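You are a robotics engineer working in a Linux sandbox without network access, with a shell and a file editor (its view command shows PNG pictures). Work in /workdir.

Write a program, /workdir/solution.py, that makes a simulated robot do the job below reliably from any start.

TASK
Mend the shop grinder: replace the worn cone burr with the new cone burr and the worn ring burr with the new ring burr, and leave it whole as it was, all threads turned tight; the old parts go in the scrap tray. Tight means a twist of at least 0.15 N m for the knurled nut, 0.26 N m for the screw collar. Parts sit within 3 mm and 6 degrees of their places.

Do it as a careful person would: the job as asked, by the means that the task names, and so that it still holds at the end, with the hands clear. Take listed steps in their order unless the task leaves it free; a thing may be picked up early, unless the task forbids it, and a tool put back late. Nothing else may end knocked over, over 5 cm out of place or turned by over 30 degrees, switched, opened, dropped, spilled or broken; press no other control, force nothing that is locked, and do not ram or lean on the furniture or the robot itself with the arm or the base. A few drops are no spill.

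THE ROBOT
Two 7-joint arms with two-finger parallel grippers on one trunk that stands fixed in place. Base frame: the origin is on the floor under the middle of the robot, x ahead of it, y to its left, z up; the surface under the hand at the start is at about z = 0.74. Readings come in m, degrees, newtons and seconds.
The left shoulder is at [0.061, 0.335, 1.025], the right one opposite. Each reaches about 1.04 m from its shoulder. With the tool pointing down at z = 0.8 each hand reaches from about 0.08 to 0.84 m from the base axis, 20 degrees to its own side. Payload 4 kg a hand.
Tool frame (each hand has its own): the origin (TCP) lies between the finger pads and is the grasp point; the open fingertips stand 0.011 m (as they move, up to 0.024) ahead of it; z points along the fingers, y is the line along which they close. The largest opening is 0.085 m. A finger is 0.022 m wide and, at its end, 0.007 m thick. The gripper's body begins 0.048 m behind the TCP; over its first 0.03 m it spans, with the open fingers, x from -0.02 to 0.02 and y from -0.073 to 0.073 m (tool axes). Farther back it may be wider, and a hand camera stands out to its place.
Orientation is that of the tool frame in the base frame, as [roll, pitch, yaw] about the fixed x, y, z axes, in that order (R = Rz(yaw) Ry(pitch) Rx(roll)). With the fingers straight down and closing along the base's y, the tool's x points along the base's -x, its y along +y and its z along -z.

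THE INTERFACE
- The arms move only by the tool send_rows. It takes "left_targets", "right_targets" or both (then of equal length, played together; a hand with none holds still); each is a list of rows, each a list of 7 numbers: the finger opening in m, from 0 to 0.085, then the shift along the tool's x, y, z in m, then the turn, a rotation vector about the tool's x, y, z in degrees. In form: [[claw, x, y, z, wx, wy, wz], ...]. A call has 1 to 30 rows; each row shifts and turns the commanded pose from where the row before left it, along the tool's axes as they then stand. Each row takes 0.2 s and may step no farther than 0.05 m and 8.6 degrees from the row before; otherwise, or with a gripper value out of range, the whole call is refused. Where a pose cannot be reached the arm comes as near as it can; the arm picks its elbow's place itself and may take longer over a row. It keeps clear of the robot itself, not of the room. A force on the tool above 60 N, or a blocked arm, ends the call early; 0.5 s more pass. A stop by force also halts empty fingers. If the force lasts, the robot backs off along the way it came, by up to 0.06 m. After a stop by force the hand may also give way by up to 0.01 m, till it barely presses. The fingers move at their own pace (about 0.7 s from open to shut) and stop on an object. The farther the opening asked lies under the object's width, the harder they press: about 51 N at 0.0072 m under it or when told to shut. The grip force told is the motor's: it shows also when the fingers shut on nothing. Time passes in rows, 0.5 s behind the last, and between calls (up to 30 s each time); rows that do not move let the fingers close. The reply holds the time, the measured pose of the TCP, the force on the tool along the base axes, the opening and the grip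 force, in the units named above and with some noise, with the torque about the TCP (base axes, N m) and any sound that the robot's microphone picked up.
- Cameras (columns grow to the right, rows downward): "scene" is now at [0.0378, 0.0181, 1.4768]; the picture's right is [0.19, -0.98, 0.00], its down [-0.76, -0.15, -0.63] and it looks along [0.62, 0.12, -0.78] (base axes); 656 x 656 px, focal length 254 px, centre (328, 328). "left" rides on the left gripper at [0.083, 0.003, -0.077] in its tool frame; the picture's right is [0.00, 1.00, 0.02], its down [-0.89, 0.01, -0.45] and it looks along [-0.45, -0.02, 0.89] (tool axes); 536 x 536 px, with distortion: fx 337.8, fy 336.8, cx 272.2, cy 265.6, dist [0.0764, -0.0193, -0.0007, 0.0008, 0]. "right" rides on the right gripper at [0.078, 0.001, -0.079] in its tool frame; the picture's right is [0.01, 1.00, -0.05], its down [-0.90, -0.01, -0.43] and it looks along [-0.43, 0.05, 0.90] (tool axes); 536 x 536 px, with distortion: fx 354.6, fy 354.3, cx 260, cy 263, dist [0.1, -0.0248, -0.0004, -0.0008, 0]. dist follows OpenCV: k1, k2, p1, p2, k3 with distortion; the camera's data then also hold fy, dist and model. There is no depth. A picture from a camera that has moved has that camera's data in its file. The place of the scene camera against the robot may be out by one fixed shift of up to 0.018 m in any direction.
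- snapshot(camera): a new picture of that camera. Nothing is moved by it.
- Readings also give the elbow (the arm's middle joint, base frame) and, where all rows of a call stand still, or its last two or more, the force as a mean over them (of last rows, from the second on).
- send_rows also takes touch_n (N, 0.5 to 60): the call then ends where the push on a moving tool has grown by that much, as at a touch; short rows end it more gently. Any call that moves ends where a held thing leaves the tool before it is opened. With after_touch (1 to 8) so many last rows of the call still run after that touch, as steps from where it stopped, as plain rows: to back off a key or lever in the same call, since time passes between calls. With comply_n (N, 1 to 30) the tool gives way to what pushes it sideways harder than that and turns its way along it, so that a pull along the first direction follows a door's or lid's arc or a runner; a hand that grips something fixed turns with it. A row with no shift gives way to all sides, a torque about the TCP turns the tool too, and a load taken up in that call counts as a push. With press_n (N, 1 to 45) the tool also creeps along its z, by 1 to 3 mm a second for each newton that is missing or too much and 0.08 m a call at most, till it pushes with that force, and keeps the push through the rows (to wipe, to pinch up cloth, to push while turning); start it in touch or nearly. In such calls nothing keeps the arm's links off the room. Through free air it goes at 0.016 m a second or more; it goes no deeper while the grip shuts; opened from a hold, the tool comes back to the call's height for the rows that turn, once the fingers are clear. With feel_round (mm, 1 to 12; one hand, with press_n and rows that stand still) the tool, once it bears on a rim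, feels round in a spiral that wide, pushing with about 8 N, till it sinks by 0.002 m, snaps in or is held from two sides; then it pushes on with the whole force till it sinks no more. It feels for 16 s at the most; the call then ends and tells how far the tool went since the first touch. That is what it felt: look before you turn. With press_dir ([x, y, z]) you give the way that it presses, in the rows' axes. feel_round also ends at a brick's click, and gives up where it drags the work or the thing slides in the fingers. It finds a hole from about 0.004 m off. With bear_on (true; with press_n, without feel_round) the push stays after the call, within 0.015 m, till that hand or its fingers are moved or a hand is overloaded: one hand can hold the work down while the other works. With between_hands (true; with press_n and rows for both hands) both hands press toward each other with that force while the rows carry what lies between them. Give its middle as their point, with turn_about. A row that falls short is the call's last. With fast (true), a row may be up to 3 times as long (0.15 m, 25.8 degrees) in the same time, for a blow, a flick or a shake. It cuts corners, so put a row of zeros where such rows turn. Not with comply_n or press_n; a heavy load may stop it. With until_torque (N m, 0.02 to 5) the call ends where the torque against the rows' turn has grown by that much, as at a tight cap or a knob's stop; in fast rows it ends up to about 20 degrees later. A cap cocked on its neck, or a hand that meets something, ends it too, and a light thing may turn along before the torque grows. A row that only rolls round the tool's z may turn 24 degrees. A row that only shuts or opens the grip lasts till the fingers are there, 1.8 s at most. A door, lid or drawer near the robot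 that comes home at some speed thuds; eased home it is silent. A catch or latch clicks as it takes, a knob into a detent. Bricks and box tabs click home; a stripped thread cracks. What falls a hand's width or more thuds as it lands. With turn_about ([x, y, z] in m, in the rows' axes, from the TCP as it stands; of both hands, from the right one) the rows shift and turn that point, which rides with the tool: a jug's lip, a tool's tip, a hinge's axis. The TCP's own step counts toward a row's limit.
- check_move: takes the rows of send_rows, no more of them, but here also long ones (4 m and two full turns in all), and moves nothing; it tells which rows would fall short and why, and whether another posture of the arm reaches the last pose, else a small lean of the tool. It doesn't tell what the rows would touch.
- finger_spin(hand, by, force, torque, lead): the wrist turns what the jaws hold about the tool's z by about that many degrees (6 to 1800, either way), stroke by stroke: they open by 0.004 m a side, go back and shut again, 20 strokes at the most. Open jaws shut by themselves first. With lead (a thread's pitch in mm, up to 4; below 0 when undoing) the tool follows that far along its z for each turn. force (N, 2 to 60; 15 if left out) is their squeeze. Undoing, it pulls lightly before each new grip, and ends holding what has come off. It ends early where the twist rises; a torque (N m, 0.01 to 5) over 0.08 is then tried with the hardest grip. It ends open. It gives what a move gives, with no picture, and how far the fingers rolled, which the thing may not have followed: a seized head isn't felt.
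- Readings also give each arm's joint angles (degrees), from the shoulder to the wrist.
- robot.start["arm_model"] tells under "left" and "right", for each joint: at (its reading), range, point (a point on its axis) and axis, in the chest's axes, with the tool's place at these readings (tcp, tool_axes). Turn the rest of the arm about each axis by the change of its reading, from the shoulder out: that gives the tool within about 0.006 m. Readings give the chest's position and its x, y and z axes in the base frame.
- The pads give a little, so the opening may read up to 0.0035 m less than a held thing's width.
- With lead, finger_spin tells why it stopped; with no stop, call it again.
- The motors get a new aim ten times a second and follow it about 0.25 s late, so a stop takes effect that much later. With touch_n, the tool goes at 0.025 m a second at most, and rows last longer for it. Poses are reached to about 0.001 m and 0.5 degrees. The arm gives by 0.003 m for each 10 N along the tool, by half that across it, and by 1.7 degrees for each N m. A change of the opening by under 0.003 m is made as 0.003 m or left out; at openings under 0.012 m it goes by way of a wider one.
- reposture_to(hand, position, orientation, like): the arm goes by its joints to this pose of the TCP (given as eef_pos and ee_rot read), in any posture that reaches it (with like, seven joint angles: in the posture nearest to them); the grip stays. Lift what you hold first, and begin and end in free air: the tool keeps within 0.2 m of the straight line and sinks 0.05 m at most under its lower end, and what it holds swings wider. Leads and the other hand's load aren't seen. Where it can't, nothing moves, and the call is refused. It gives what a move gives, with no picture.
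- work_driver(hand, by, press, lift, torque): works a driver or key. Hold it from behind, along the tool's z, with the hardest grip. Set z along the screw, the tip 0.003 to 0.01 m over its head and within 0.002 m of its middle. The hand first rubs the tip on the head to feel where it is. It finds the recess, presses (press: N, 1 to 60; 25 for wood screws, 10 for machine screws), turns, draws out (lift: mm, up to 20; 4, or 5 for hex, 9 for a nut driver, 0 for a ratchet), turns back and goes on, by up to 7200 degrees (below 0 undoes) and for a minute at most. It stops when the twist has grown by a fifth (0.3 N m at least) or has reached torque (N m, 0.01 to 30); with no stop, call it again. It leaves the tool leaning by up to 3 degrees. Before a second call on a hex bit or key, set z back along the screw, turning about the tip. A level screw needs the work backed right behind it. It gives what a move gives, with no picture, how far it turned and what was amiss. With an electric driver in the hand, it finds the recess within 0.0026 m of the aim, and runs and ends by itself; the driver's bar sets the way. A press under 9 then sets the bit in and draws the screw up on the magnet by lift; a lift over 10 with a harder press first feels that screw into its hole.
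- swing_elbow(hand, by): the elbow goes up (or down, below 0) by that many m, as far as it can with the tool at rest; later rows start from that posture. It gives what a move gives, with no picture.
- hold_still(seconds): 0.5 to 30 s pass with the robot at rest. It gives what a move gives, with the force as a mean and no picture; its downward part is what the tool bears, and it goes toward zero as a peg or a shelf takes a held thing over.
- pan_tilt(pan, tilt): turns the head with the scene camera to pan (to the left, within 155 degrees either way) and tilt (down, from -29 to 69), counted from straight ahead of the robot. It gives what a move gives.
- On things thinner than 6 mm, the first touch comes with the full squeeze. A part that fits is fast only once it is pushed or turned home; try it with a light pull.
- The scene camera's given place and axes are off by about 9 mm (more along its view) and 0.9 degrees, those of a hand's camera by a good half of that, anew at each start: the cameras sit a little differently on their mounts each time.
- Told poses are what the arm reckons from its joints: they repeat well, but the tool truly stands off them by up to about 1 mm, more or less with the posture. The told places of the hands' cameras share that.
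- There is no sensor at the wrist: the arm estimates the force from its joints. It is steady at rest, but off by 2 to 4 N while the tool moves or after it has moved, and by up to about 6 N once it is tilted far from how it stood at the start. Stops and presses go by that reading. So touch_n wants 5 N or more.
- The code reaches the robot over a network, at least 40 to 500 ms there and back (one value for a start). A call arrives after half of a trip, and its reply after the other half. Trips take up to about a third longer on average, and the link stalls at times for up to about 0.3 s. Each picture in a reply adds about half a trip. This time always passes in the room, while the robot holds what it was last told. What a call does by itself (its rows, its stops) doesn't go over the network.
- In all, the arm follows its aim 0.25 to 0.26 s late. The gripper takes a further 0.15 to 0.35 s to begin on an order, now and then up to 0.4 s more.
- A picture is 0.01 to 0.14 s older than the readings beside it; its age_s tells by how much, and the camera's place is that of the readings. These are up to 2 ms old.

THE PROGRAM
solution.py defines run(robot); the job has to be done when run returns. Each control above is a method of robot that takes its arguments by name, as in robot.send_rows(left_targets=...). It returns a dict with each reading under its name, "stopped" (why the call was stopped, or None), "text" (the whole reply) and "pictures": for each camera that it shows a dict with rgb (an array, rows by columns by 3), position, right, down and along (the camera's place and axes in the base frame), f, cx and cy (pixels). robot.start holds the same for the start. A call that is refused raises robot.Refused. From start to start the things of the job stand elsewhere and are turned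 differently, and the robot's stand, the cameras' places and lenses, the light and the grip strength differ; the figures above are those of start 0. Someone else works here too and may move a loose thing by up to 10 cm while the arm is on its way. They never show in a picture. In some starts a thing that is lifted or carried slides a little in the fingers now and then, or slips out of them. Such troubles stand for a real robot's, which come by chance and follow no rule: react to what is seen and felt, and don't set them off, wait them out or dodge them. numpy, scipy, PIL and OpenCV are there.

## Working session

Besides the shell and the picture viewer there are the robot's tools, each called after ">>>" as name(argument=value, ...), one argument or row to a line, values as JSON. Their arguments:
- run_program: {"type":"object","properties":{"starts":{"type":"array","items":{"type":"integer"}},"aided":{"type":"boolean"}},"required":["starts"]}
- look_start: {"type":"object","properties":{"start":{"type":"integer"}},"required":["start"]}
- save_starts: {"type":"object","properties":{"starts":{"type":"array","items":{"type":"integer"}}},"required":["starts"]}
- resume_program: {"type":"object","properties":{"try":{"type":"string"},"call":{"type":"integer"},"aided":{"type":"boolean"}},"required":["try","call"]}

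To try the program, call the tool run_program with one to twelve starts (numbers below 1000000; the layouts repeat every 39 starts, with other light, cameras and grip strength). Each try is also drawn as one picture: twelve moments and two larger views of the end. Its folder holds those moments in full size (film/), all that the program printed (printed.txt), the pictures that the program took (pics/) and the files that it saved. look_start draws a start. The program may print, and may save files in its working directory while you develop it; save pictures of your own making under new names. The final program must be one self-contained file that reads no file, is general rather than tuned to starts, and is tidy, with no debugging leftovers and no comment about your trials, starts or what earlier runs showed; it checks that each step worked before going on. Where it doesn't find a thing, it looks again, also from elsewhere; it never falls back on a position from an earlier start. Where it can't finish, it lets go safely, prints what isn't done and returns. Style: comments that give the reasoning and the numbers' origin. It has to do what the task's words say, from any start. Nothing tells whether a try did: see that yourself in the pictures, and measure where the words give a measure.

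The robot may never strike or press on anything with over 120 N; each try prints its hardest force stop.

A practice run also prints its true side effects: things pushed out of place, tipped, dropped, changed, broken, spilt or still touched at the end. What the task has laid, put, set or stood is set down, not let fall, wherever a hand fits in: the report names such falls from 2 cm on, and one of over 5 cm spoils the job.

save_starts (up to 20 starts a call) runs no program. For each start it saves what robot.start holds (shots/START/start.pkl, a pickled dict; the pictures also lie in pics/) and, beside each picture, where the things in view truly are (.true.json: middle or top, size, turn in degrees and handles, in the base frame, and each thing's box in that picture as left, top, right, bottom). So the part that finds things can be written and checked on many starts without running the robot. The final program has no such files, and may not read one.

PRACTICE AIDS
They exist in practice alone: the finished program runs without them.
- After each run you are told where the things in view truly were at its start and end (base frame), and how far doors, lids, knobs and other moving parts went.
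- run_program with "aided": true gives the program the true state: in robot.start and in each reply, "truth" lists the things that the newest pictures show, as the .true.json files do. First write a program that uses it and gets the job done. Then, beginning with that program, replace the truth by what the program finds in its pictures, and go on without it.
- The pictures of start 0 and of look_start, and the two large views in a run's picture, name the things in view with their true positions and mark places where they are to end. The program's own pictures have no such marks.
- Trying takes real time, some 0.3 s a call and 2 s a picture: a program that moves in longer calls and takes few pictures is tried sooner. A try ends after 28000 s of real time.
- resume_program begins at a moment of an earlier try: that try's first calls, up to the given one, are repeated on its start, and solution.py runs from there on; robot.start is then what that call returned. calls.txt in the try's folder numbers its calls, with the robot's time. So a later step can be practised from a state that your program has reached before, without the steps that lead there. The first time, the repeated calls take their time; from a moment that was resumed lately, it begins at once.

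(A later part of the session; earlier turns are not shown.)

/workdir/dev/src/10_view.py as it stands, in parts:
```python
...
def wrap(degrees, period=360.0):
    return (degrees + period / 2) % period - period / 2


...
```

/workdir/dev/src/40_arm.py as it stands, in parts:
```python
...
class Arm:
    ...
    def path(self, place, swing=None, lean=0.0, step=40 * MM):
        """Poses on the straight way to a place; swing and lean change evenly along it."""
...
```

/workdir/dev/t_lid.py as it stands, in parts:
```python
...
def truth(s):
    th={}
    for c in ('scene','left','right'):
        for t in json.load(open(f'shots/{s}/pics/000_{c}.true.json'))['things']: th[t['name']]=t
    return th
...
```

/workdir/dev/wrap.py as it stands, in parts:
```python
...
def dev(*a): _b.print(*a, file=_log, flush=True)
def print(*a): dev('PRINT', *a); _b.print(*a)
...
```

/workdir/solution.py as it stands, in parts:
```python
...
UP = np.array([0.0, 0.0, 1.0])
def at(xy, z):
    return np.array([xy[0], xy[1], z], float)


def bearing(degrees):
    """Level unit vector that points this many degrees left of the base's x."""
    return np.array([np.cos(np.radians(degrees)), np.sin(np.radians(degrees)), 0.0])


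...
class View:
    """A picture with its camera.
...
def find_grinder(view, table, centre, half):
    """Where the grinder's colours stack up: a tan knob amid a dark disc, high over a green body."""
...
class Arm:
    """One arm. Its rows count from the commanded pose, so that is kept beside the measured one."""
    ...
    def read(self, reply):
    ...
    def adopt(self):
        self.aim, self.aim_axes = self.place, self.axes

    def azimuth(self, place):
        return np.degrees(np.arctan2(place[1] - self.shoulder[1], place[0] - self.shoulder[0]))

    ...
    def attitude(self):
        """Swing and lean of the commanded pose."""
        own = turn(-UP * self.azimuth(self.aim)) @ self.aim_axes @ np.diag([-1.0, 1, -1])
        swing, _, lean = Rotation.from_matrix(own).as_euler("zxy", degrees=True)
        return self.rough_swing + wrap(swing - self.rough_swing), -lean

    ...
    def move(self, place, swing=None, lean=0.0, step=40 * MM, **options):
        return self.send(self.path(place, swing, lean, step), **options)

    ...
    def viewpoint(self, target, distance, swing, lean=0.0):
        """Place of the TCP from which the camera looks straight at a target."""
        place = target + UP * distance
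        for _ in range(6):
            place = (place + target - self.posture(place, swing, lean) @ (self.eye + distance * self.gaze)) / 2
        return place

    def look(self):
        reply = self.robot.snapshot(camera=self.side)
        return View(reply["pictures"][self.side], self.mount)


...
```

View /workdir/pics/a.png

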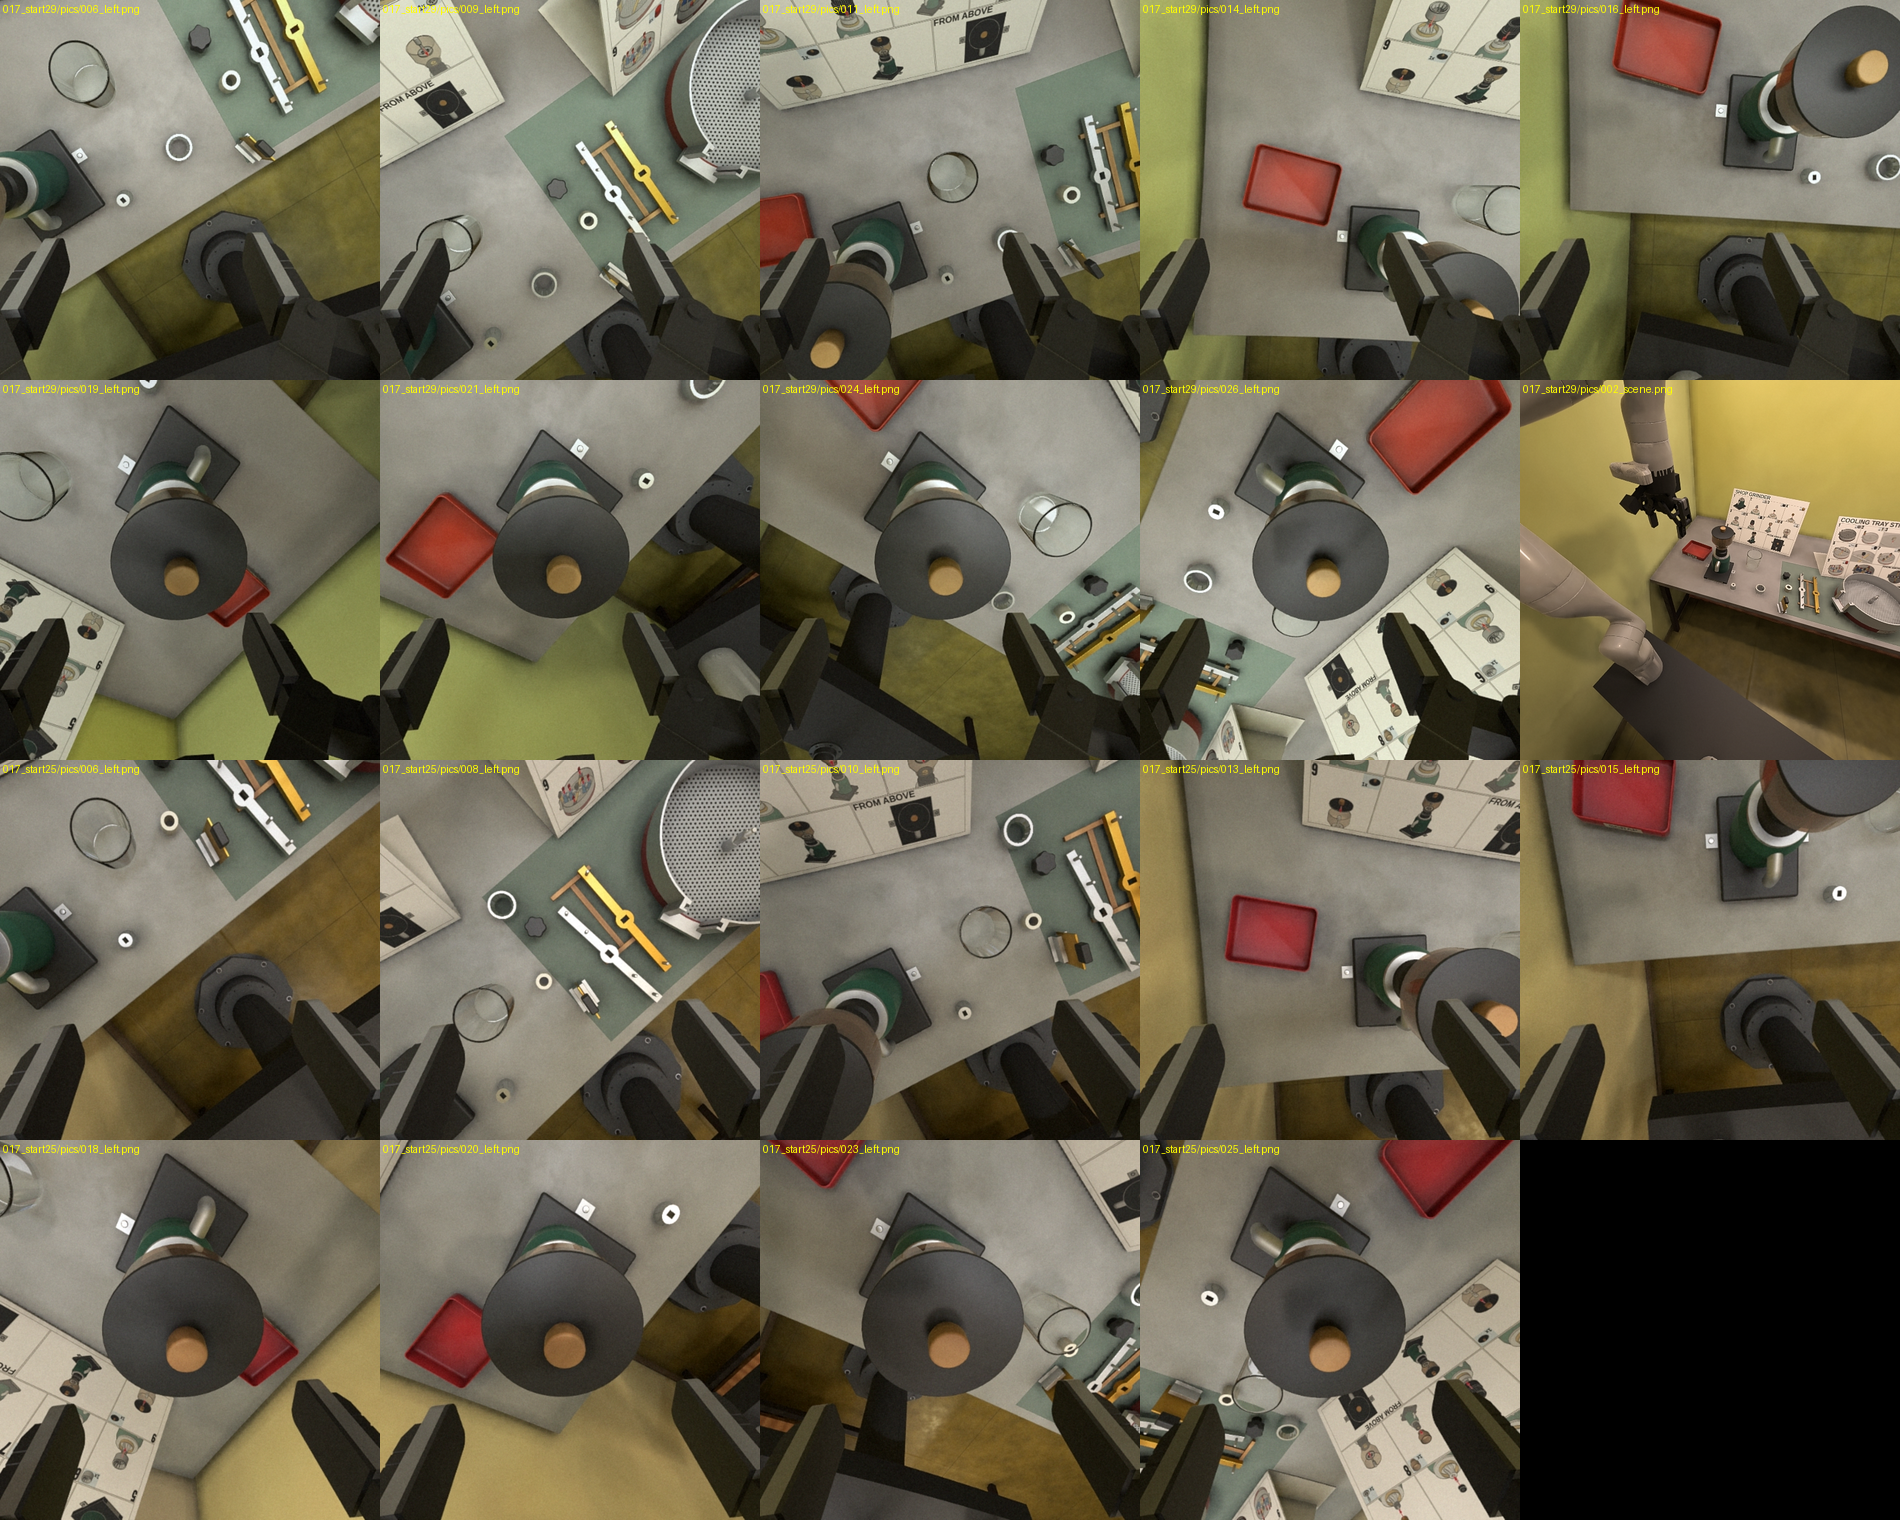

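```bash
cd /workdir && cat > dev/data.py <<'E'
import pickle, glob, json, numpy as np
from PIL import Image
def load(run):
    """calls of a run: (name, kw, reply) with pictures filled in"""
    out=[]; f=open(f'runs/{run}/replies.pkl','rb')
    while True:
        try: out.append(pickle.load(f))
        except EOFError: break
    files={c:sorted(glob.glob(f'runs/{run}/pics/*_{c}.png'),key=lambda p:int(p.split('/')[-1].split('_')[0])) for c in ('left','right','scene')}
    for name,kw,d in out:
        for c,p in d['pictures'].items():
            while files[c]:
                fn=files[c].pop(0); j=json.load(open(fn[:-4]+'.json'))
                if np.allclose(j['position'],p['position'],atol=2e-4): p['file']=fn; p['rgb']=np.array(Image.open(fn).convert('RGB')); break
    return out
def truths(calls):
    T={}
    for _,_,d in calls:
        for t in d.get('truth') or []:
            if 'centre' in t: T[t['name']]=t
    return T
E
python - <<'E'
import pickle,sys
sys.path.insert(0,'/workdir/dev')
from data import *
for s in range(39):
    d=pickle.load(open(f'shots/{s}/start.pkl','rb'))
    if abs(d['left_joint angles'][2])>20 or abs(d['right_joint angles'][2])>20: print(s,d['left_joint angles'],d['left_elbow'],d['right_joint angles'],d['right_elbow'])
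for r in ['017_start25','017_start0']:
  for n,kw,d in load(r):
    if n=='send_rows': print(d['left_joint angles'],d['left_elbow'],d['left_eef_pos'],list(d['pictures']))
print(d['text'])
print([ (j['range']) for j in pickle.load(open('shots/0/start.pkl','rb'))['arm_model']['left']['joints']])
E
```

```text
1 [116.5, -14.6, 84.1, 77.5, 15.0, 103.5, 151.0] [0.115, 0.4149, 1.4341] [39.7, 12.4, 0.0, 73.0, -0.1, 94.6, 140.3] [0.133, -0.2761, 1.4361]
5 [66.3, -13.2, 48.9, 78.7, 10.5, 109.7, 165.3] [0.03, 0.417, 1.4361] [31.5, 26.6, -9.5, 54.1, 4.3, 99.7, 140.7] [0.2229, -0.2371, 1.4009]
8 [66.6, 17.4, 108.9, 80.8, -17.1, 104.3, -141.4] [0.125, 0.2139, 1.4242] [49.8, 23.4, 1.8, 59.6, -0.7, 97.0, 131.7] [0.1719, -0.2061, 1.4109]
9 [-6.2, 5.6, -24.3, 76.9, 2.3, 98.0, 162.4] [0.0968, 0.3401, 1.4438] [36.9, 10.4, -1.5, 76.8, 0.2, 92.8, 141.7] [0.1238, -0.2889, 1.439]
12 [-53.0, 20.1, -93.4, 78.8, 20.6, 101.6, 143.8] [0.1341, 0.4478, 1.4219] [34.6, 9.2, -3.1, 77.2, 0.5, 93.4, 142.4] [0.1181, -0.296, 1.4399]
13 [-59.0, -14.5, -27.0, 81.1, -7.0, 111.6, -149.7] [-0.0009, 0.2411, 1.431] [46.3, 39.9, -0.6, 33.3, 0.4, 106.7, 133.2] [0.2501, -0.1378, 1.3469]
15 [-53.0, -8.5, -40.5, 82.3, -5.7, 104.2, -168.5] [0.015, 0.281, 1.4401] [48.3, 23.4, -0.5, 58.1, 0.2, 98.6, 131.3] [0.175, -0.2087, 1.411]
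17 [17.9, 6.3, 41.0, 76.4, -4.2, 98.7, -157.7] [0.1101, 0.321, 1.443] [42.0, 16.7, -0.6, 59.5, 0.2, 103.8, 137.5] [0.1529, -0.253, 1.4279]
18 [68.4, -8.1, 36.6, 80.8, 5.0, 105.6, 149.2] [0.0458, 0.384, 1.4419] [37.2, 28.7, -2.2, 49.9, 1.1, 101.4, 141.1] [0.2241, -0.2119, 1.394]
19 [-31.3, 9.9, -57.5, 77.1, 8.6, 97.2, 155.3] [0.113, 0.372, 1.4401] [33.3, 6.8, -1.8, 75.1, 0.2, 98.1, 145.0] [0.1038, -0.3071, 1.4432]
20 [77.8, -12.8, 40.3, 75.2, 9.1, 114.4, 145.5] [0.048, 0.419, 1.4359] [36.5, 11.9, -3.7, 73.3, 0.8, 94.8, 140.0] [0.1329, -0.283, 1.4369]
21 [84.8, -11.4, 63.2, 79.2, 10.9, 105.7, 161.1] [0.062, 0.408, 1.4381] [35.7, 28.7, -5.2, 50.2, 2.5, 101.2, 140.2] [0.2271, -0.2171, 1.3943]
23 [124.4, -16.9, 88.3, 80.3, 17.0, 99.8, 146.6] [0.1351, 0.419, 1.4289] [37.5, 11.8, -2.4, 76.8, 0.5, 91.5, 140.2] [0.131, -0.2821, 1.4372]
24 [-77.0, 19.6, -110.1, 81.3, 19.0, 104.8, 150.8] [0.0771, 0.4648, 1.423] [39.8, 31.4, -0.7, 44.2, 0.3, 104.5, 139.7] [0.232, -0.1939, 1.384]
25 [68.1, 15.9, 101.7, 86.6, -15.7, 96.4, -147.8] [0.1172, 0.2221, 1.428] [38.9, 30.8, -1.8, 45.4, 1.0, 103.7, 139.7] [0.2308, -0.199, 1.3861]
26 [56.1, -2.7, 46.1, 77.6, 2.0, 104.2, 170.5] [0.058, 0.3471, 1.445] [28.5, 23.8, -10.1, 60.0, 4.1, 96.3, 142.8] [0.211, -0.2538, 1.4098]
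27 [-2.7, 6.5, 29.1, 83.6, -3.2, 90.6, -148.4] [0.11, 0.338, 1.443] [45.2, 18.8, 0.3, 67.0, -0.1, 94.1, 134.8] [0.1591, -0.238, 1.423]
29 [64.0, -16.3, 45.4, 83.5, 12.2, 107.8, 164.0] [0.0171, 0.4362, 1.43] [44.2, 37.1, 0.6, 34.0, -0.3, 108.9, 136.2] [0.246, -0.1568, 1.3601]
30 [-81.1, -12.8, -55.4, 75.5, -11.3, 111.5, -157.7] [0.0371, 0.234, 1.434] [34.0, 27.2, -5.9, 52.5, 2.9, 100.4, 141.3] [0.2221, -0.227, 1.3991]
32 [-60.9, -11.9, -35.2, 77.2, -7.3, 112.4, -156.5] [0.0099, 0.254, 1.4359] [51.0, 22.1, 5.8, 60.5, -2.3, 97.5, 134.0] [0.164, -0.2098, 1.4141]
33 [48.9, -7.9, 39.3, 79.6, 5.0, 106.4, 171.6] [0.03, 0.3749, 1.442] [37.4, 31.7, -6.6, 44.2, 3.5, 104.2, 137.8] [0.2379, -0.201, 1.3829]
[68.1, 15.9, 101.7, 86.6, -15.7, 96.4, -147.7] [0.1172, 0.2221, 1.428] [0.3854, 0.3833, 1.1517] []
[56.3, 1.8, 69.5, 86.5, -1.8, 93.1, 4.7] [0.0791, 0.319, 1.4451] [0.3854, 0.3832, 1.1514] []
[66.2, 23.2, 52.7, 74.8, -24.4, 71.7, 18.6] [0.1361, 0.1768, 1.41] [0.5242, 0.0267, 1.1199] []
[44.3, 50.3, 42.7, 25.2, -38.3, 82.0, 9.0] [0.2989, 0.1071, 1.29] [0.6796, -0.1166, 1.1197] []
[31.2, 47.0, 45.3, 29.9, -37.6, 89.8, 11.0] [0.3291, 0.1749, 1.3089] [0.7217, 0.0841, 1.12] []
[22.0, 34.9, 53.6, 60.0, -36.5, 73.4, 20.7] [0.29, 0.245, 1.3669] [0.7114, 0.3644, 1.1197] []
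[54.3, 6.0, 64.1, 93.2, -8.6, 64.3, 9.7] [0.0961, 0.2952, 1.443] [0.5116, 0.3469, 1.1197] []
[15.5, 49.1, 26.1, 24.3, -20.4, 107.6, 141.2] [0.3699, 0.2499, 1.2981] [0.672, 0.2205, 1.0858] []
[16.8, 50.1, 36.7, 23.6, -29.5, 107.1, 53.0] [0.3731, 0.2421, 1.292] [0.6845, 0.2236, 1.0873] []
[17.8, 50.4, 47.1, 25.6, -37.6, 108.0, -34.4] [0.374, 0.237, 1.29] [0.6826, 0.2389, 1.0865] []
[19.9, 51.5, 56.3, 25.8, -44.4, 111.5, -122.7] [0.3749, 0.224, 1.2831] [0.6702, 0.2363, 1.0859] []
[9.9, 3.1, -3.2, 76.4, 0.1, 100.5, 167.0] [0.0827, 0.331, 1.4453] [0.3823, 0.2547, 1.1927] []
[14.4, 3.1, 1.6, 76.4, -0.1, 100.6, 1.2] [0.083, 0.3299, 1.4452] [0.3826, 0.2551, 1.1928] []
[36.5, 16.1, -15.9, 78.1, 5.8, 66.4, -4.1] [0.1559, 0.2661, 1.43] [0.4137, -0.0646, 1.1192] []
[47.3, 48.5, -12.9, 24.2, 11.1, 83.1, -2.4] [0.2769, 0.1029, 1.3039] [0.5349, -0.2393, 1.1201] []
[30.3, 39.0, -10.9, 41.1, 7.9, 80.3, -3.0] [0.291, 0.2019, 1.352] [0.6192, -0.0522, 1.1189] []
[6.7, 24.2, -5.1, 67.6, 2.8, 63.1, -1.1] [0.2309, 0.3151, 1.4091] [0.6678, 0.2235, 1.1196] []
[4.5, -0.1, -6.2, 96.5, -0.3, 63.3, 1.1] [0.059, 0.3348, 1.4461] [0.4698, 0.2497, 1.1198] []
[13.5, 42.5, -27.7, 38.9, 18.6, 101.4, 127.2] [0.3361, 0.27, 1.3368] [0.5976, 0.1073, 1.0918] []
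[18.9, 41.8, -11.4, 37.5, 7.6, 101.4, 42.3] [0.3262, 0.245, 1.3391] [0.599, 0.1041, 1.0917] []
[23.8, 41.6, 4.7, 37.1, -3.4, 101.5, -42.9] [0.318, 0.222, 1.339] [0.6023, 0.1046, 1.0916] []
[29.1, 41.4, 20.8, 38.4, -13.6, 101.8, -128.2] [0.307, 0.199, 1.339] [0.6017, 0.1084, 1.0916] []
takenTraceback (most recent call last):
  File "<stdin>", line 11, in <module>
KeyError: 'joints'
```

```bash
cd /workdir && cat > dev/c1.py <<'E'


def run(robot):
    right, arm = Arm(robot, "right"), Arm(robot, "left")
    right.move(np.array([0.35, -0.42, 1.18]), 320)
    v = View(robot.snapshot(camera="scene")["pictures"]["scene"])
    xy, sc = find_grinder(v, 0.74, 0.65 * bearing(robot.start["head pan, tilt"][0]), 0.3)
    dev('coarse', xy, sc)
    G = at(xy, 0.74); az = arm.azimuth(G); fw = bearing((az + 12) * 0.9); lf = np.cross(UP, fw)
    p = G - 0.15 * fw - 0.1 * lf + UP * 0.42
    arm.move(p, np.clip(arm.attitude()[0], 40, 320))
    arm.move(p, 180)
    d = robot.reposture_to(hand='left', position=arm.aim.tolist(), orientation=Rotation.from_matrix(arm.aim_axes).as_euler('xyz', degrees=True).tolist(), like=[12 - arm.azimuth(p), 20, 15, 70, 0, 90, 0])
    arm.read(d); arm.adopt(); dev(d['left_joint angles'], d['left_elbow'])
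    for u, w, lean in [(-0.15, -0.2, 20), (0.0, -0.33, 15), (0.1, -0.13, 20), (0.1, 0.13, 20), (-0.15, 0.15, 20)]:
        arm.move(G + u * fw + w * lf + UP * 0.38, 180, lean); arm.look()
    G = at(robot.truth['hopper lid']['centre'], 0.997)
    for swing, lean, dist in [(45, 0, 0.19), (135, 0, 0.19), (225, 0, 0.19), (315, 0, 0.19), (270, 25, 0.22)]:
        arm.move(arm.viewpoint(G, dist, swing, lean), swing, lean); arm.look()
    robot.pan_tilt(pan=150, tilt=0)
E
cat dev/src/[124]*.py dev/c1.py dev/wrap.py > solution.py
```

```text
(no output)
```

>>> run_program(
  starts=[3,12,13,14,15,17,21,24,28,31,35,38],
  aided=true,
)

```text
start 3: the program ran to its end; ended at 38 s after 26 calls; force stops 0; side effects: none; picture: runs/018_start3/film.png
truly, at the start (base frame, m): new cone burr middle [0.492, -0.152, 0.756], turned 113.0 degrees; new ring burr middle [0.394, 0.142, 0.755], turned -97.0 degrees; bean hopper middle [0.525, 0.176, 0.953], turned -89.0 degrees; hopper lid middle [0.525, 0.176, 1.009], turned -89.0 degrees; screw collar middle [0.525, 0.176, 0.891], turned -89.0 degrees; scrap tray top [0.624, 0.391, 0.748], turned -103.0 degrees; outlet gate middle [0.398, -0.144, 0.788], turned -47.0 degrees; slotted block middle [0.398, -0.144, 0.756], turned -47.0 degrees
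truly, at the end (base frame, m): new cone burr middle [0.492, -0.152, 0.756], turned 113.0 degrees; new ring burr middle [0.394, 0.142, 0.755], turned -97.0 degrees; bean hopper middle [0.525, 0.176, 0.953], turned -89.0 degrees; hopper lid middle [0.525, 0.176, 1.009], turned -89.0 degrees; screw collar middle [0.525, 0.176, 0.891], turned -89.0 degrees

start 12: the program ran to its end; ended at 41 s after 26 calls; force stops 0; side effects: none; picture: runs/018_start12/film.png
truly, at the start (base frame, m): new cone burr middle [0.697, -0.009, 0.76], turned -155.0 degrees; new ring burr middle [0.492, -0.026, 0.759], turned 3.0 degrees; bean hopper middle [0.596, 0.125, 0.951], turned -97.0 degrees; hopper lid middle [0.596, 0.125, 1.005], turned -97.0 degrees; screw collar middle [0.596, 0.125, 0.891], turned 140.0 degrees; scrap tray top [0.729, 0.292, 0.752], turned -114.0 degrees; outlet gate middle [0.406, -0.206, 0.789], turned -103.0 degrees; thick bleach bottle middle [0.617, -0.189, 0.881], turned 78.0 degrees; slotted block middle [0.406, -0.206, 0.759], turned -103.0 degrees; chaff brush middle [0.571, 0.323, 0.847], turned -86.0 degrees; white bush middle [0.513, -0.223, 0.76], turned -96.0 degrees
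truly, at the end (base frame, m): new ring burr middle [0.492, -0.026, 0.759], turned 3.0 degrees; bean hopper middle [0.596, 0.125, 0.951], turned -97.0 degrees; hopper lid middle [0.596, 0.125, 1.005], turned -97.0 degrees; screw collar middle [0.596, 0.125, 0.891], turned 140.0 degrees; scrap tray middle [0.729, 0.292, 0.764], turned -114.0 degrees; thick bleach bottle middle [0.617, -0.189, 0.881], turned 78.0 degrees; outlet gate middle [0.406, -0.206, 0.789], turned -103.0 degrees

start 13: the program ran to its end; ended at 52 s after 26 calls; force stops 0; side effects: none; picture: runs/018_start13/film.png
truly, at the start (base frame, m): new cone burr middle [0.739, 0.401, 0.743], turned 14.0 degrees; new ring burr middle [0.628, 0.228, 0.742], turned 81.0 degrees; bean hopper middle [0.634, 0.357, 0.93], turned -76.0 degrees; hopper lid middle [0.634, 0.357, 0.983], turned -76.0 degrees; screw collar middle [0.634, 0.357, 0.871], turned -76.0 degrees; scrap tray top [0.665, 0.579, 0.734], turned -63.0 degrees; outlet gate middle [0.644, -0.008, 0.777], turned -120.0 degrees; slotted block middle [0.644, -0.008, 0.743], turned -120.0 degrees
truly, at the end (base frame, m): new cone burr middle [0.739, 0.401, 0.743], turned 14.0 degrees; new ring burr middle [0.628, 0.228, 0.742], turned 81.0 degrees; bean hopper middle [0.634, 0.357, 0.93], turned -76.0 degrees; hopper lid middle [0.634, 0.357, 0.983], turned -76.0 degrees; screw collar middle [0.634, 0.357, 0.871], turned -76.0 degrees; scrap tray middle [0.665, 0.579, 0.745], turned -63.0 degrees

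start 14: the program ran to its end; ended at 45 s after 26 calls; force stops 0; side effects: none; picture: runs/018_start14/film.png
truly, at the start (base frame, m): new cone burr middle [0.715, -0.138, 0.751], turned 71.0 degrees; new ring burr middle [0.626, -0.038, 0.75], turned 102.0 degrees; bean hopper middle [0.628, 0.13, 0.952], turned -95.0 degrees; hopper lid middle [0.628, 0.13, 1.009], turned -95.0 degrees; screw collar middle [0.628, 0.13, 0.888], turned -95.0 degrees; scrap tray top [0.752, 0.317, 0.742], turned -87.0 degrees; outlet gate middle [0.47, -0.181, 0.779], turned -132.0 degrees; slotted block middle [0.47, -0.181, 0.749], turned -132.0 degrees; washing-up liquid middle [0.53, 0.329, 0.833], turned 117.0 degrees
truly, at the end (base frame, m): new cone burr middle [0.715, -0.138, 0.751], turned 71.0 degrees; bean hopper middle [0.628, 0.13, 0.952], turned -95.0 degrees; hopper lid middle [0.628, 0.13, 1.009], turned -95.0 degrees; screw collar middle [0.628, 0.13, 0.888], turned -95.0 degrees; scrap tray middle [0.752, 0.317, 0.753], turned -87.0 degrees

start 15: the program ran to its end; ended at 45 s after 26 calls; force stops 0; side effects: none; picture: runs/018_start15/film.png
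truly, at the start (base frame, m): new cone burr middle [0.67, -0.004, 0.759], turned -19.0 degrees; new ring burr middle [0.661, 0.326, 0.759], turned -104.0 degrees; bean hopper middle [0.574, 0.266, 0.949], turned -88.0 degrees; hopper lid middle [0.574, 0.266, 1.002], turned -88.0 degrees; screw collar middle [0.574, 0.266, 0.889], turned -88.0 degrees; scrap tray top [0.667, 0.495, 0.752], turned -107.0 degrees; outlet gate middle [0.457, -0.073, 0.792], turned -81.0 degrees; slotted block middle [0.457, -0.073, 0.76], turned -81.0 degrees; white bush middle [0.525, -0.086, 0.759], turned -101.0 degrees
truly, at the end (base frame, m): new cone burr middle [0.67, -0.004, 0.759], turned -19.0 degrees; new ring burr middle [0.661, 0.326, 0.759], turned -104.0 degrees; bean hopper middle [0.574, 0.266, 0.949], turned -88.0 degrees; hopper lid middle [0.574, 0.266, 1.002], turned -88.0 degrees; screw collar middle [0.574, 0.266, 0.889], turned -88.0 degrees; scrap tray middle [0.667, 0.495, 0.763], turned -107.0 degrees

start 17: the program ran to its end; ended at 46 s after 26 calls; force stops 0; side effects: none; picture: runs/018_start17/film.png
truly, at the start (base frame, m): new cone burr middle [0.591, 0.106, 0.749], turned -121.0 degrees; new ring burr middle [0.66, 0.043, 0.748], turned 8.0 degrees; bean hopper middle [0.653, 0.255, 0.946], turned -89.0 degrees; hopper lid middle [0.653, 0.255, 1.002], turned -89.0 degrees; screw collar middle [0.653, 0.255, 0.884], turned -89.0 degrees; scrap tray top [0.741, 0.439, 0.74], turned -103.0 degrees; outlet gate middle [0.553, -0.098, 0.784], turned -104.0 degrees
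truly, at the end (base frame, m): new cone burr middle [0.591, 0.106, 0.749], turned -121.0 degrees; new ring burr middle [0.66, 0.043, 0.748], turned 8.0 degrees; bean hopper middle [0.653, 0.255, 0.946], turned -89.0 degrees; hopper lid middle [0.653, 0.255, 1.002], turned -89.0 degrees; screw collar middle [0.653, 0.255, 0.884], turned -89.0 degrees; scrap tray middle [0.741, 0.439, 0.751], turned -103.0 degrees

start 21: the program ran to its end; ended at 47 s after 26 calls; force stops 0; side effects: none; picture: runs/018_start21/film.png
truly, at the start (base frame, m): new cone burr middle [0.794, 0.271, 0.746], turned 72.0 degrees; new ring burr middle [0.56, 0.048, 0.745], turned 44.0 degrees; bean hopper middle [0.676, 0.215, 0.945], turned -92.0 degrees; hopper lid middle [0.676, 0.215, 1.001], turned -92.0 degrees; screw collar middle [0.676, 0.215, 0.882], turned 23.0 degrees; scrap tray top [0.771, 0.389, 0.737], turned -73.0 degrees; outlet gate middle [0.565, -0.141, 0.778], turned -102.0 degrees; slotted block middle [0.565, -0.141, 0.745], turned -102.0 degrees; chaff brush middle [0.72, 0.088, 0.833], turned 30.0 degrees
truly, at the end (base frame, m): new cone burr middle [0.794, 0.271, 0.746], turned 72.0 degrees; new ring burr middle [0.56, 0.048, 0.745], turned 44.0 degrees; bean hopper middle [0.676, 0.215, 0.945], turned -92.0 degrees; hopper lid middle [0.676, 0.215, 1.001], turned -92.0 degrees; screw collar middle [0.676, 0.215, 0.882], turned 23.0 degrees; chaff brush middle [0.72, 0.088, 0.833], turned 30.0 degrees; scrap tray middle [0.771, 0.389, 0.749], turned -73.0 degrees

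start 24: the program ran to its end; ended at 43 s after 26 calls; force stops 0; side effects: none; picture: runs/018_start24/film.png
truly, at the start (base frame, m): new cone burr middle [0.755, 0.087, 0.752], turned 156.0 degrees; new ring burr middle [0.686, 0.154, 0.751], turned 89.0 degrees; bean hopper middle [0.693, 0.27, 0.951], turned -85.0 degrees; hopper lid middle [0.693, 0.27, 1.008], turned -85.0 degrees; screw collar middle [0.693, 0.27, 0.888], turned -85.0 degrees; scrap tray top [0.778, 0.465, 0.743], turned -66.0 degrees; chaff brush middle [0.606, 0.047, 0.839], turned 168.0 degrees; outlet gate middle [0.581, -0.092, 0.786], turned -65.0 degrees; slotted block middle [0.581, -0.092, 0.752], turned -65.0 degrees
truly, at the end (base frame, m): new ring burr middle [0.686, 0.154, 0.751], turned 89.0 degrees; bean hopper middle [0.693, 0.27, 0.951], turned -85.0 degrees; hopper lid middle [0.693, 0.27, 1.008], turned -85.0 degrees; screw collar middle [0.693, 0.27, 0.888], turned -85.0 degrees; chaff brush middle [0.606, 0.047, 0.839], turned 168.0 degrees; scrap tray middle [0.778, 0.465, 0.753], turned -66.0 degrees

start 28: the program ran to its end; ended at 43 s after 26 calls; force stops 0; side effects: none; picture: runs/018_start28/film.png
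truly, at the start (base frame, m): new cone burr middle [0.492, -0.117, 0.761], turned 176.0 degrees; new ring burr middle [0.498, -0.234, 0.76], turned 120.0 degrees; bean hopper middle [0.628, 0.009, 0.95], turned -103.0 degrees; hopper lid middle [0.628, 0.009, 1.004], turned -103.0 degrees; screw collar middle [0.628, 0.009, 0.891], turned -103.0 degrees; scrap tray top [0.78, 0.189, 0.753], turned -98.0 degrees; outlet gate middle [0.439, -0.286, 0.792], turned -145.0 degrees; tumbler middle [0.55, 0.191, 0.795], turned -57.0 degrees; chaff brush middle [0.58, -0.159, 0.849], turned -72.0 degrees; slotted block middle [0.439, -0.286, 0.761], turned -145.0 degrees
truly, at the end (base frame, m): new cone burr middle [0.492, -0.117, 0.761], turned 176.0 degrees; new ring burr middle [0.498, -0.234, 0.76], turned 120.0 degrees; bean hopper middle [0.628, 0.009, 0.95], turned -103.0 degrees; hopper lid middle [0.628, 0.009, 1.004], turned -103.0 degrees; screw collar middle [0.628, 0.009, 0.891], turned -103.0 degrees; chaff brush middle [0.58, -0.159, 0.849], turned -72.0 degrees; tumbler middle [0.55, 0.191, 0.795], turned -57.0 degrees; outlet gate middle [0.439, -0.286, 0.792], turned -145.0 degrees; scrap tray middle [0.78, 0.189, 0.764], turned -98.0 degrees; steel arm middle [0.471, -0.398, 0.769], turned -8.0 degrees; slotted block middle [0.439, -0.286, 0.761], turned -145.0 degrees

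start 31: the program ran to its end; ended at 40 s after 26 calls; force stops 0; side effects: none; picture: runs/018_start31/film.png
truly, at the start (base frame, m): new cone burr middle [0.709, -0.025, 0.744], turned -105.0 degrees; new ring burr middle [0.659, -0.052, 0.743], turned 97.0 degrees; bean hopper middle [0.635, 0.105, 0.941], turned -95.0 degrees; hopper lid middle [0.635, 0.105, 0.997], turned -95.0 degrees; screw collar middle [0.635, 0.105, 0.879], turned -95.0 degrees; scrap tray top [0.76, 0.272, 0.735], turned -104.0 degrees
truly, at the end (base frame, m): bean hopper middle [0.635, 0.105, 0.941], turned -95.0 degrees; hopper lid middle [0.635, 0.105, 0.997], turned -95.0 degrees; screw collar middle [0.635, 0.105, 0.879], turned -95.0 degrees; scrap tray middle [0.76, 0.272, 0.746], turned -104.0 degrees

start 35: the program ran to its end; ended at 42 s after 26 calls; force stops 0; side effects: none; picture: runs/018_start35/film.png
truly, at the start (base frame, m): new cone burr middle [0.535, 0.033, 0.753], turned 14.0 degrees; new ring burr middle [0.766, 0.089, 0.752], turned 137.0 degrees; bean hopper middle [0.658, 0.115, 0.944], turned -93.0 degrees; hopper lid middle [0.658, 0.115, 0.998], turned -93.0 degrees; screw collar middle [0.658, 0.115, 0.883], turned -93.0 degrees; scrap tray top [0.768, 0.284, 0.745], turned -79.0 degrees; outlet gate middle [0.52, -0.226, 0.783], turned -42.0 degrees; chaff brush middle [0.607, -0.096, 0.841], turned -84.0 degrees; slotted block middle [0.52, -0.226, 0.752], turned -42.0 degrees
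truly, at the end (base frame, m): new cone burr middle [0.535, 0.033, 0.753], turned 14.0 degrees; new ring burr middle [0.766, 0.089, 0.752], turned 137.0 degrees; bean hopper middle [0.658, 0.115, 0.944], turned -93.0 degrees; hopper lid middle [0.658, 0.115, 0.998], turned -93.0 degrees; screw collar middle [0.658, 0.115, 0.883], turned -93.0 degrees; chaff brush middle [0.607, -0.096, 0.841], turned -84.0 degrees; scrap tray middle [0.768, 0.284, 0.757], turned -79.0 degrees

start 38: the program ran to its end; ended at 41 s after 26 calls; force stops 0; side effects: none; picture: runs/018_start38/film.png
truly, at the start (base frame, m): new cone burr middle [0.557, 0.091, 0.761], turned -27.0 degrees; new ring burr middle [0.376, 0.028, 0.761], turned -25.0 degrees; bean hopper middle [0.465, 0.223, 0.955], turned -84.0 degrees; hopper lid middle [0.465, 0.223, 1.009], turned -84.0 degrees; screw collar middle [0.465, 0.223, 0.894], turned -84.0 degrees; scrap tray top [0.546, 0.453, 0.753], turned -85.0 degrees; outlet gate middle [0.366, -0.135, 0.791], turned -110.0 degrees; leaflet middle [0.722, 0.095, 0.881], turned -86.0 degrees; star knob middle [0.556, -0.106, 0.764], turned -73.0 degrees; white bush middle [0.472, -0.129, 0.763], turned -39.0 degrees; scrap tray middle [0.546, 0.453, 0.765], turned -85.0 degrees; slotted block middle [0.366, -0.135, 0.761], turned -110.0 degrees
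truly, at the end (base frame, m): new ring burr middle [0.376, 0.028, 0.761], turned -25.0 degrees; bean hopper middle [0.465, 0.223, 0.955], turned -84.0 degrees; hopper lid middle [0.465, 0.223, 1.009], turned -84.0 degrees; screw collar middle [0.465, 0.223, 0.894], turned -84.0 degrees; leaflet middle [0.722, 0.095, 0.881], turned -86.0 degrees
```

```bash
cd /workdir; tail -qn1 runs/018*/log.txt | tr '\n' ';'; for f in runs/018*/log.txt; do grep -v "  =" $f | grep -B1 -A1 repo | sed 's/{.*}//; s/w=.*q3/q3/; s/n=.*t=/t=/' | tr '\n' ' '; echo; done; grep -h "reach" runs/018*/log.txt | cut -c1-300
```

```text
real 11:04:56 28 cpu 1;real 11:04:57 34 cpu 1;real 11:05:26 31 cpu 1;real 11:04:57 31 cpu 1;real 11:05:28 31 cpu 1;real 11:05:57 32 cpu 1;real 11:04:55 30 cpu 1;real 11:05:27 29 cpu 1;real 11:05:25 27 cpu 1;real 11:06:00 27 cpu 1;real 11:05:56 29 cpu 1;real 11:05:55 29 cpu 1;  4 send t=9.9 p=[0.4571 0.0461 1.1593] r=[-180.0 0.2 -36.2] q3=-34.9     5 repo t=12.8 p=[0.4573 0.0462 1.1602] r=[-180.0 0.2 -36.1] q3=12.2   [41.6, 25.5, 12.2, 52.8, -5.3, 102.3, 4.3] [0.1999, 0.213, 1.404] 
  4 send t=11.5 p=[0.492 0.2221 1.1605] r=[179.9 0.2 -14.7] q3=-82.3     5 repo t=17.1 p=[0.491 0.2218 1.1602] r=[179.7 0.0 -14.7] q3=7.5   [18.5, 18.4, 7.5, 63.3, -2.6, 98.4, 2.9] [0.1879, 0.293, 1.4241] 
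  4 send t=9.2 p=[0.4872 0.0686 1.1602] r=[179.9 0.0 -32.1] q3=22.8     5 repo t=10.6 p=[0.4877 0.0689 1.1601] r=[179.9 0.1 -32.1] q3=15.5   [38.6, 27.7, 15.5, 49.5, -7.4, 103.6, 5.6] [0.2168, 0.2122, 1.3969] 
  4 send t=9.8 p=[0.4238 0.1404 1.1601] r=[-179.9 0.1 -28.2] q3=-88.8     5 repo t=15.0 p=[0.4237 0.14 1.1597] r=[180.0 0.1 -28.2] q3=12.9   [36.6, 13.4, 12.9, 70.3, -3.0, 96.6, 3.7] [0.1428, 0.2749, 1.434] 
  4 send t=10.6 p=[0.4901 0.1385 1.1603] r=[-179.8 0.1 -24.7] q3=-6.9     5 repo t=12.4 p=[0.4899 0.1387 1.1601] r=[-179.8 0.1 -24.5] q3=12.3   [30.9, 22.5, 12.3, 57.4, -4.6, 100.5, 4.2] [0.202, 0.251, 1.413] 
  4 send t=10.7 p=[0.5426 0.122 1.1604] r=[-180.0 0.0 -23.8] q3=68.9     5 repo t=15.2 p=[0.5427 0.1217 1.16] r=[179.8 -0.1 -23.8] q3=2.8   [24.2, 32.0, 2.8, 41.7, -1.7, 106.2, 1.5] [0.266, 0.2432, 1.3811] 
  4 send t=10.3 p=[0.5882 0.1688 1.1604] r=[180.0 0.0 -17.3] q3=-35.3     5 repo t=13.0 p=[0.5887 0.1689 1.1602] r=[-179.9 0.2 -17.7] q3=4.3   [18.1, 38.2, 4.3, 30.4, -2.8, 111.6, 2.0] [0.3099, 0.2539, 1.355] 
  4 send t=9.4 p=[0.4829 -0.0442 1.16] r=[179.8 0.0 -41.8] q3=2.4     5 repo t=10.2 p=[0.4828 -0.0439 1.1605] r=[179.8 0.0 -42.0] q3=2.4   [41.8, 41.2, 2.4, 24.6, -1.9, 114.2, 1.2] [0.2701, 0.1491, 1.3409] 
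  4 send t=8.7 p=[0.3778 0.0957 1.1601] r=[-180.0 0.1 -36.9] q3=27.0     5 repo t=10.5 p=[0.3782 0.0962 1.1599] r=[-180.0 0.1 -37.0] q3=10.2   [43.9, 11.2, 10.2, 73.1, -1.9, 96.0, 2.9] [0.1231, 0.2769, 1.437] 
  4 send t=9.1 p=[0.4557 0.0338 1.1601] r=[179.9 0.1 -37.4] q3=22.7     5 repo t=11.1 p=[0.4558 0.0328 1.1596] r=[179.9 0.1 -37.6] q3=14.7   [43.9, 26.6, 14.7, 51.3, -6.8, 102.9, 5.3] [0.2011, 0.202, 1.4] 
  4 send t=9.0 p=[0.5 0.0374 1.1607] r=[179.9 0.0 -33.9] q3=44.6     5 repo t=11.2 p=[0.5 0.0372 1.1594] r=[-180.0 0.0 -34.2] q3=14.0   [38.9, 32.7, 14.0, 40.9, -7.8, 107.0, 4.8] [0.2411, 0.191, 1.3781] 
  4 send t=10.1 p=[0.3145 0.1293 1.1603] r=[-179.9 0.2 -39.1] q3=-26.6     5 repo t=12.1 p=[0.3145 0.1292 1.1598] r=[-179.9 0.2 -38.9] q3=-9.0   [29.5, 1.9, -9.0, 83.8, 0.4, 94.5, 0.5] [0.0741, 0.3282, 1.4449] 
```

```bash
cd /workdir
python - <<'E'
import pickle
from PIL import Image
L=[('005_start0/lid0',280,260,120),('003_start5/gr1',268,200,200),('003_start5/part1',268,268,130),('003_start5/part3',268,268,130),('009_start0/a1',280,260,75),('009_start0/a2',280,160,75),('010_start0/a4',280,275,40),('011_start0/a1',280,268,40),('011_start0/a1',465,70,70),('011_start0/a5',275,140,90),('006_start0/a3',215,215,85),('010_start0/a5',275,290,75)]
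W=Image.new('RGB',(1600,1200))
for i,(f,x,y,r) in enumerate(L):
    im=Image.fromarray(pickle.load(open(f'runs/{f}.pkl','rb'))['pic']['rgb']).point(lambda v:255*(v/255)**0.7)
    W.paste(im.crop((x-r,y-r,x+r,y+r)).resize((400,400),Image.BICUBIC),(i%4*400,i//4*400))
W.save('pics/a.png')
E
```

```text
(no output)
```

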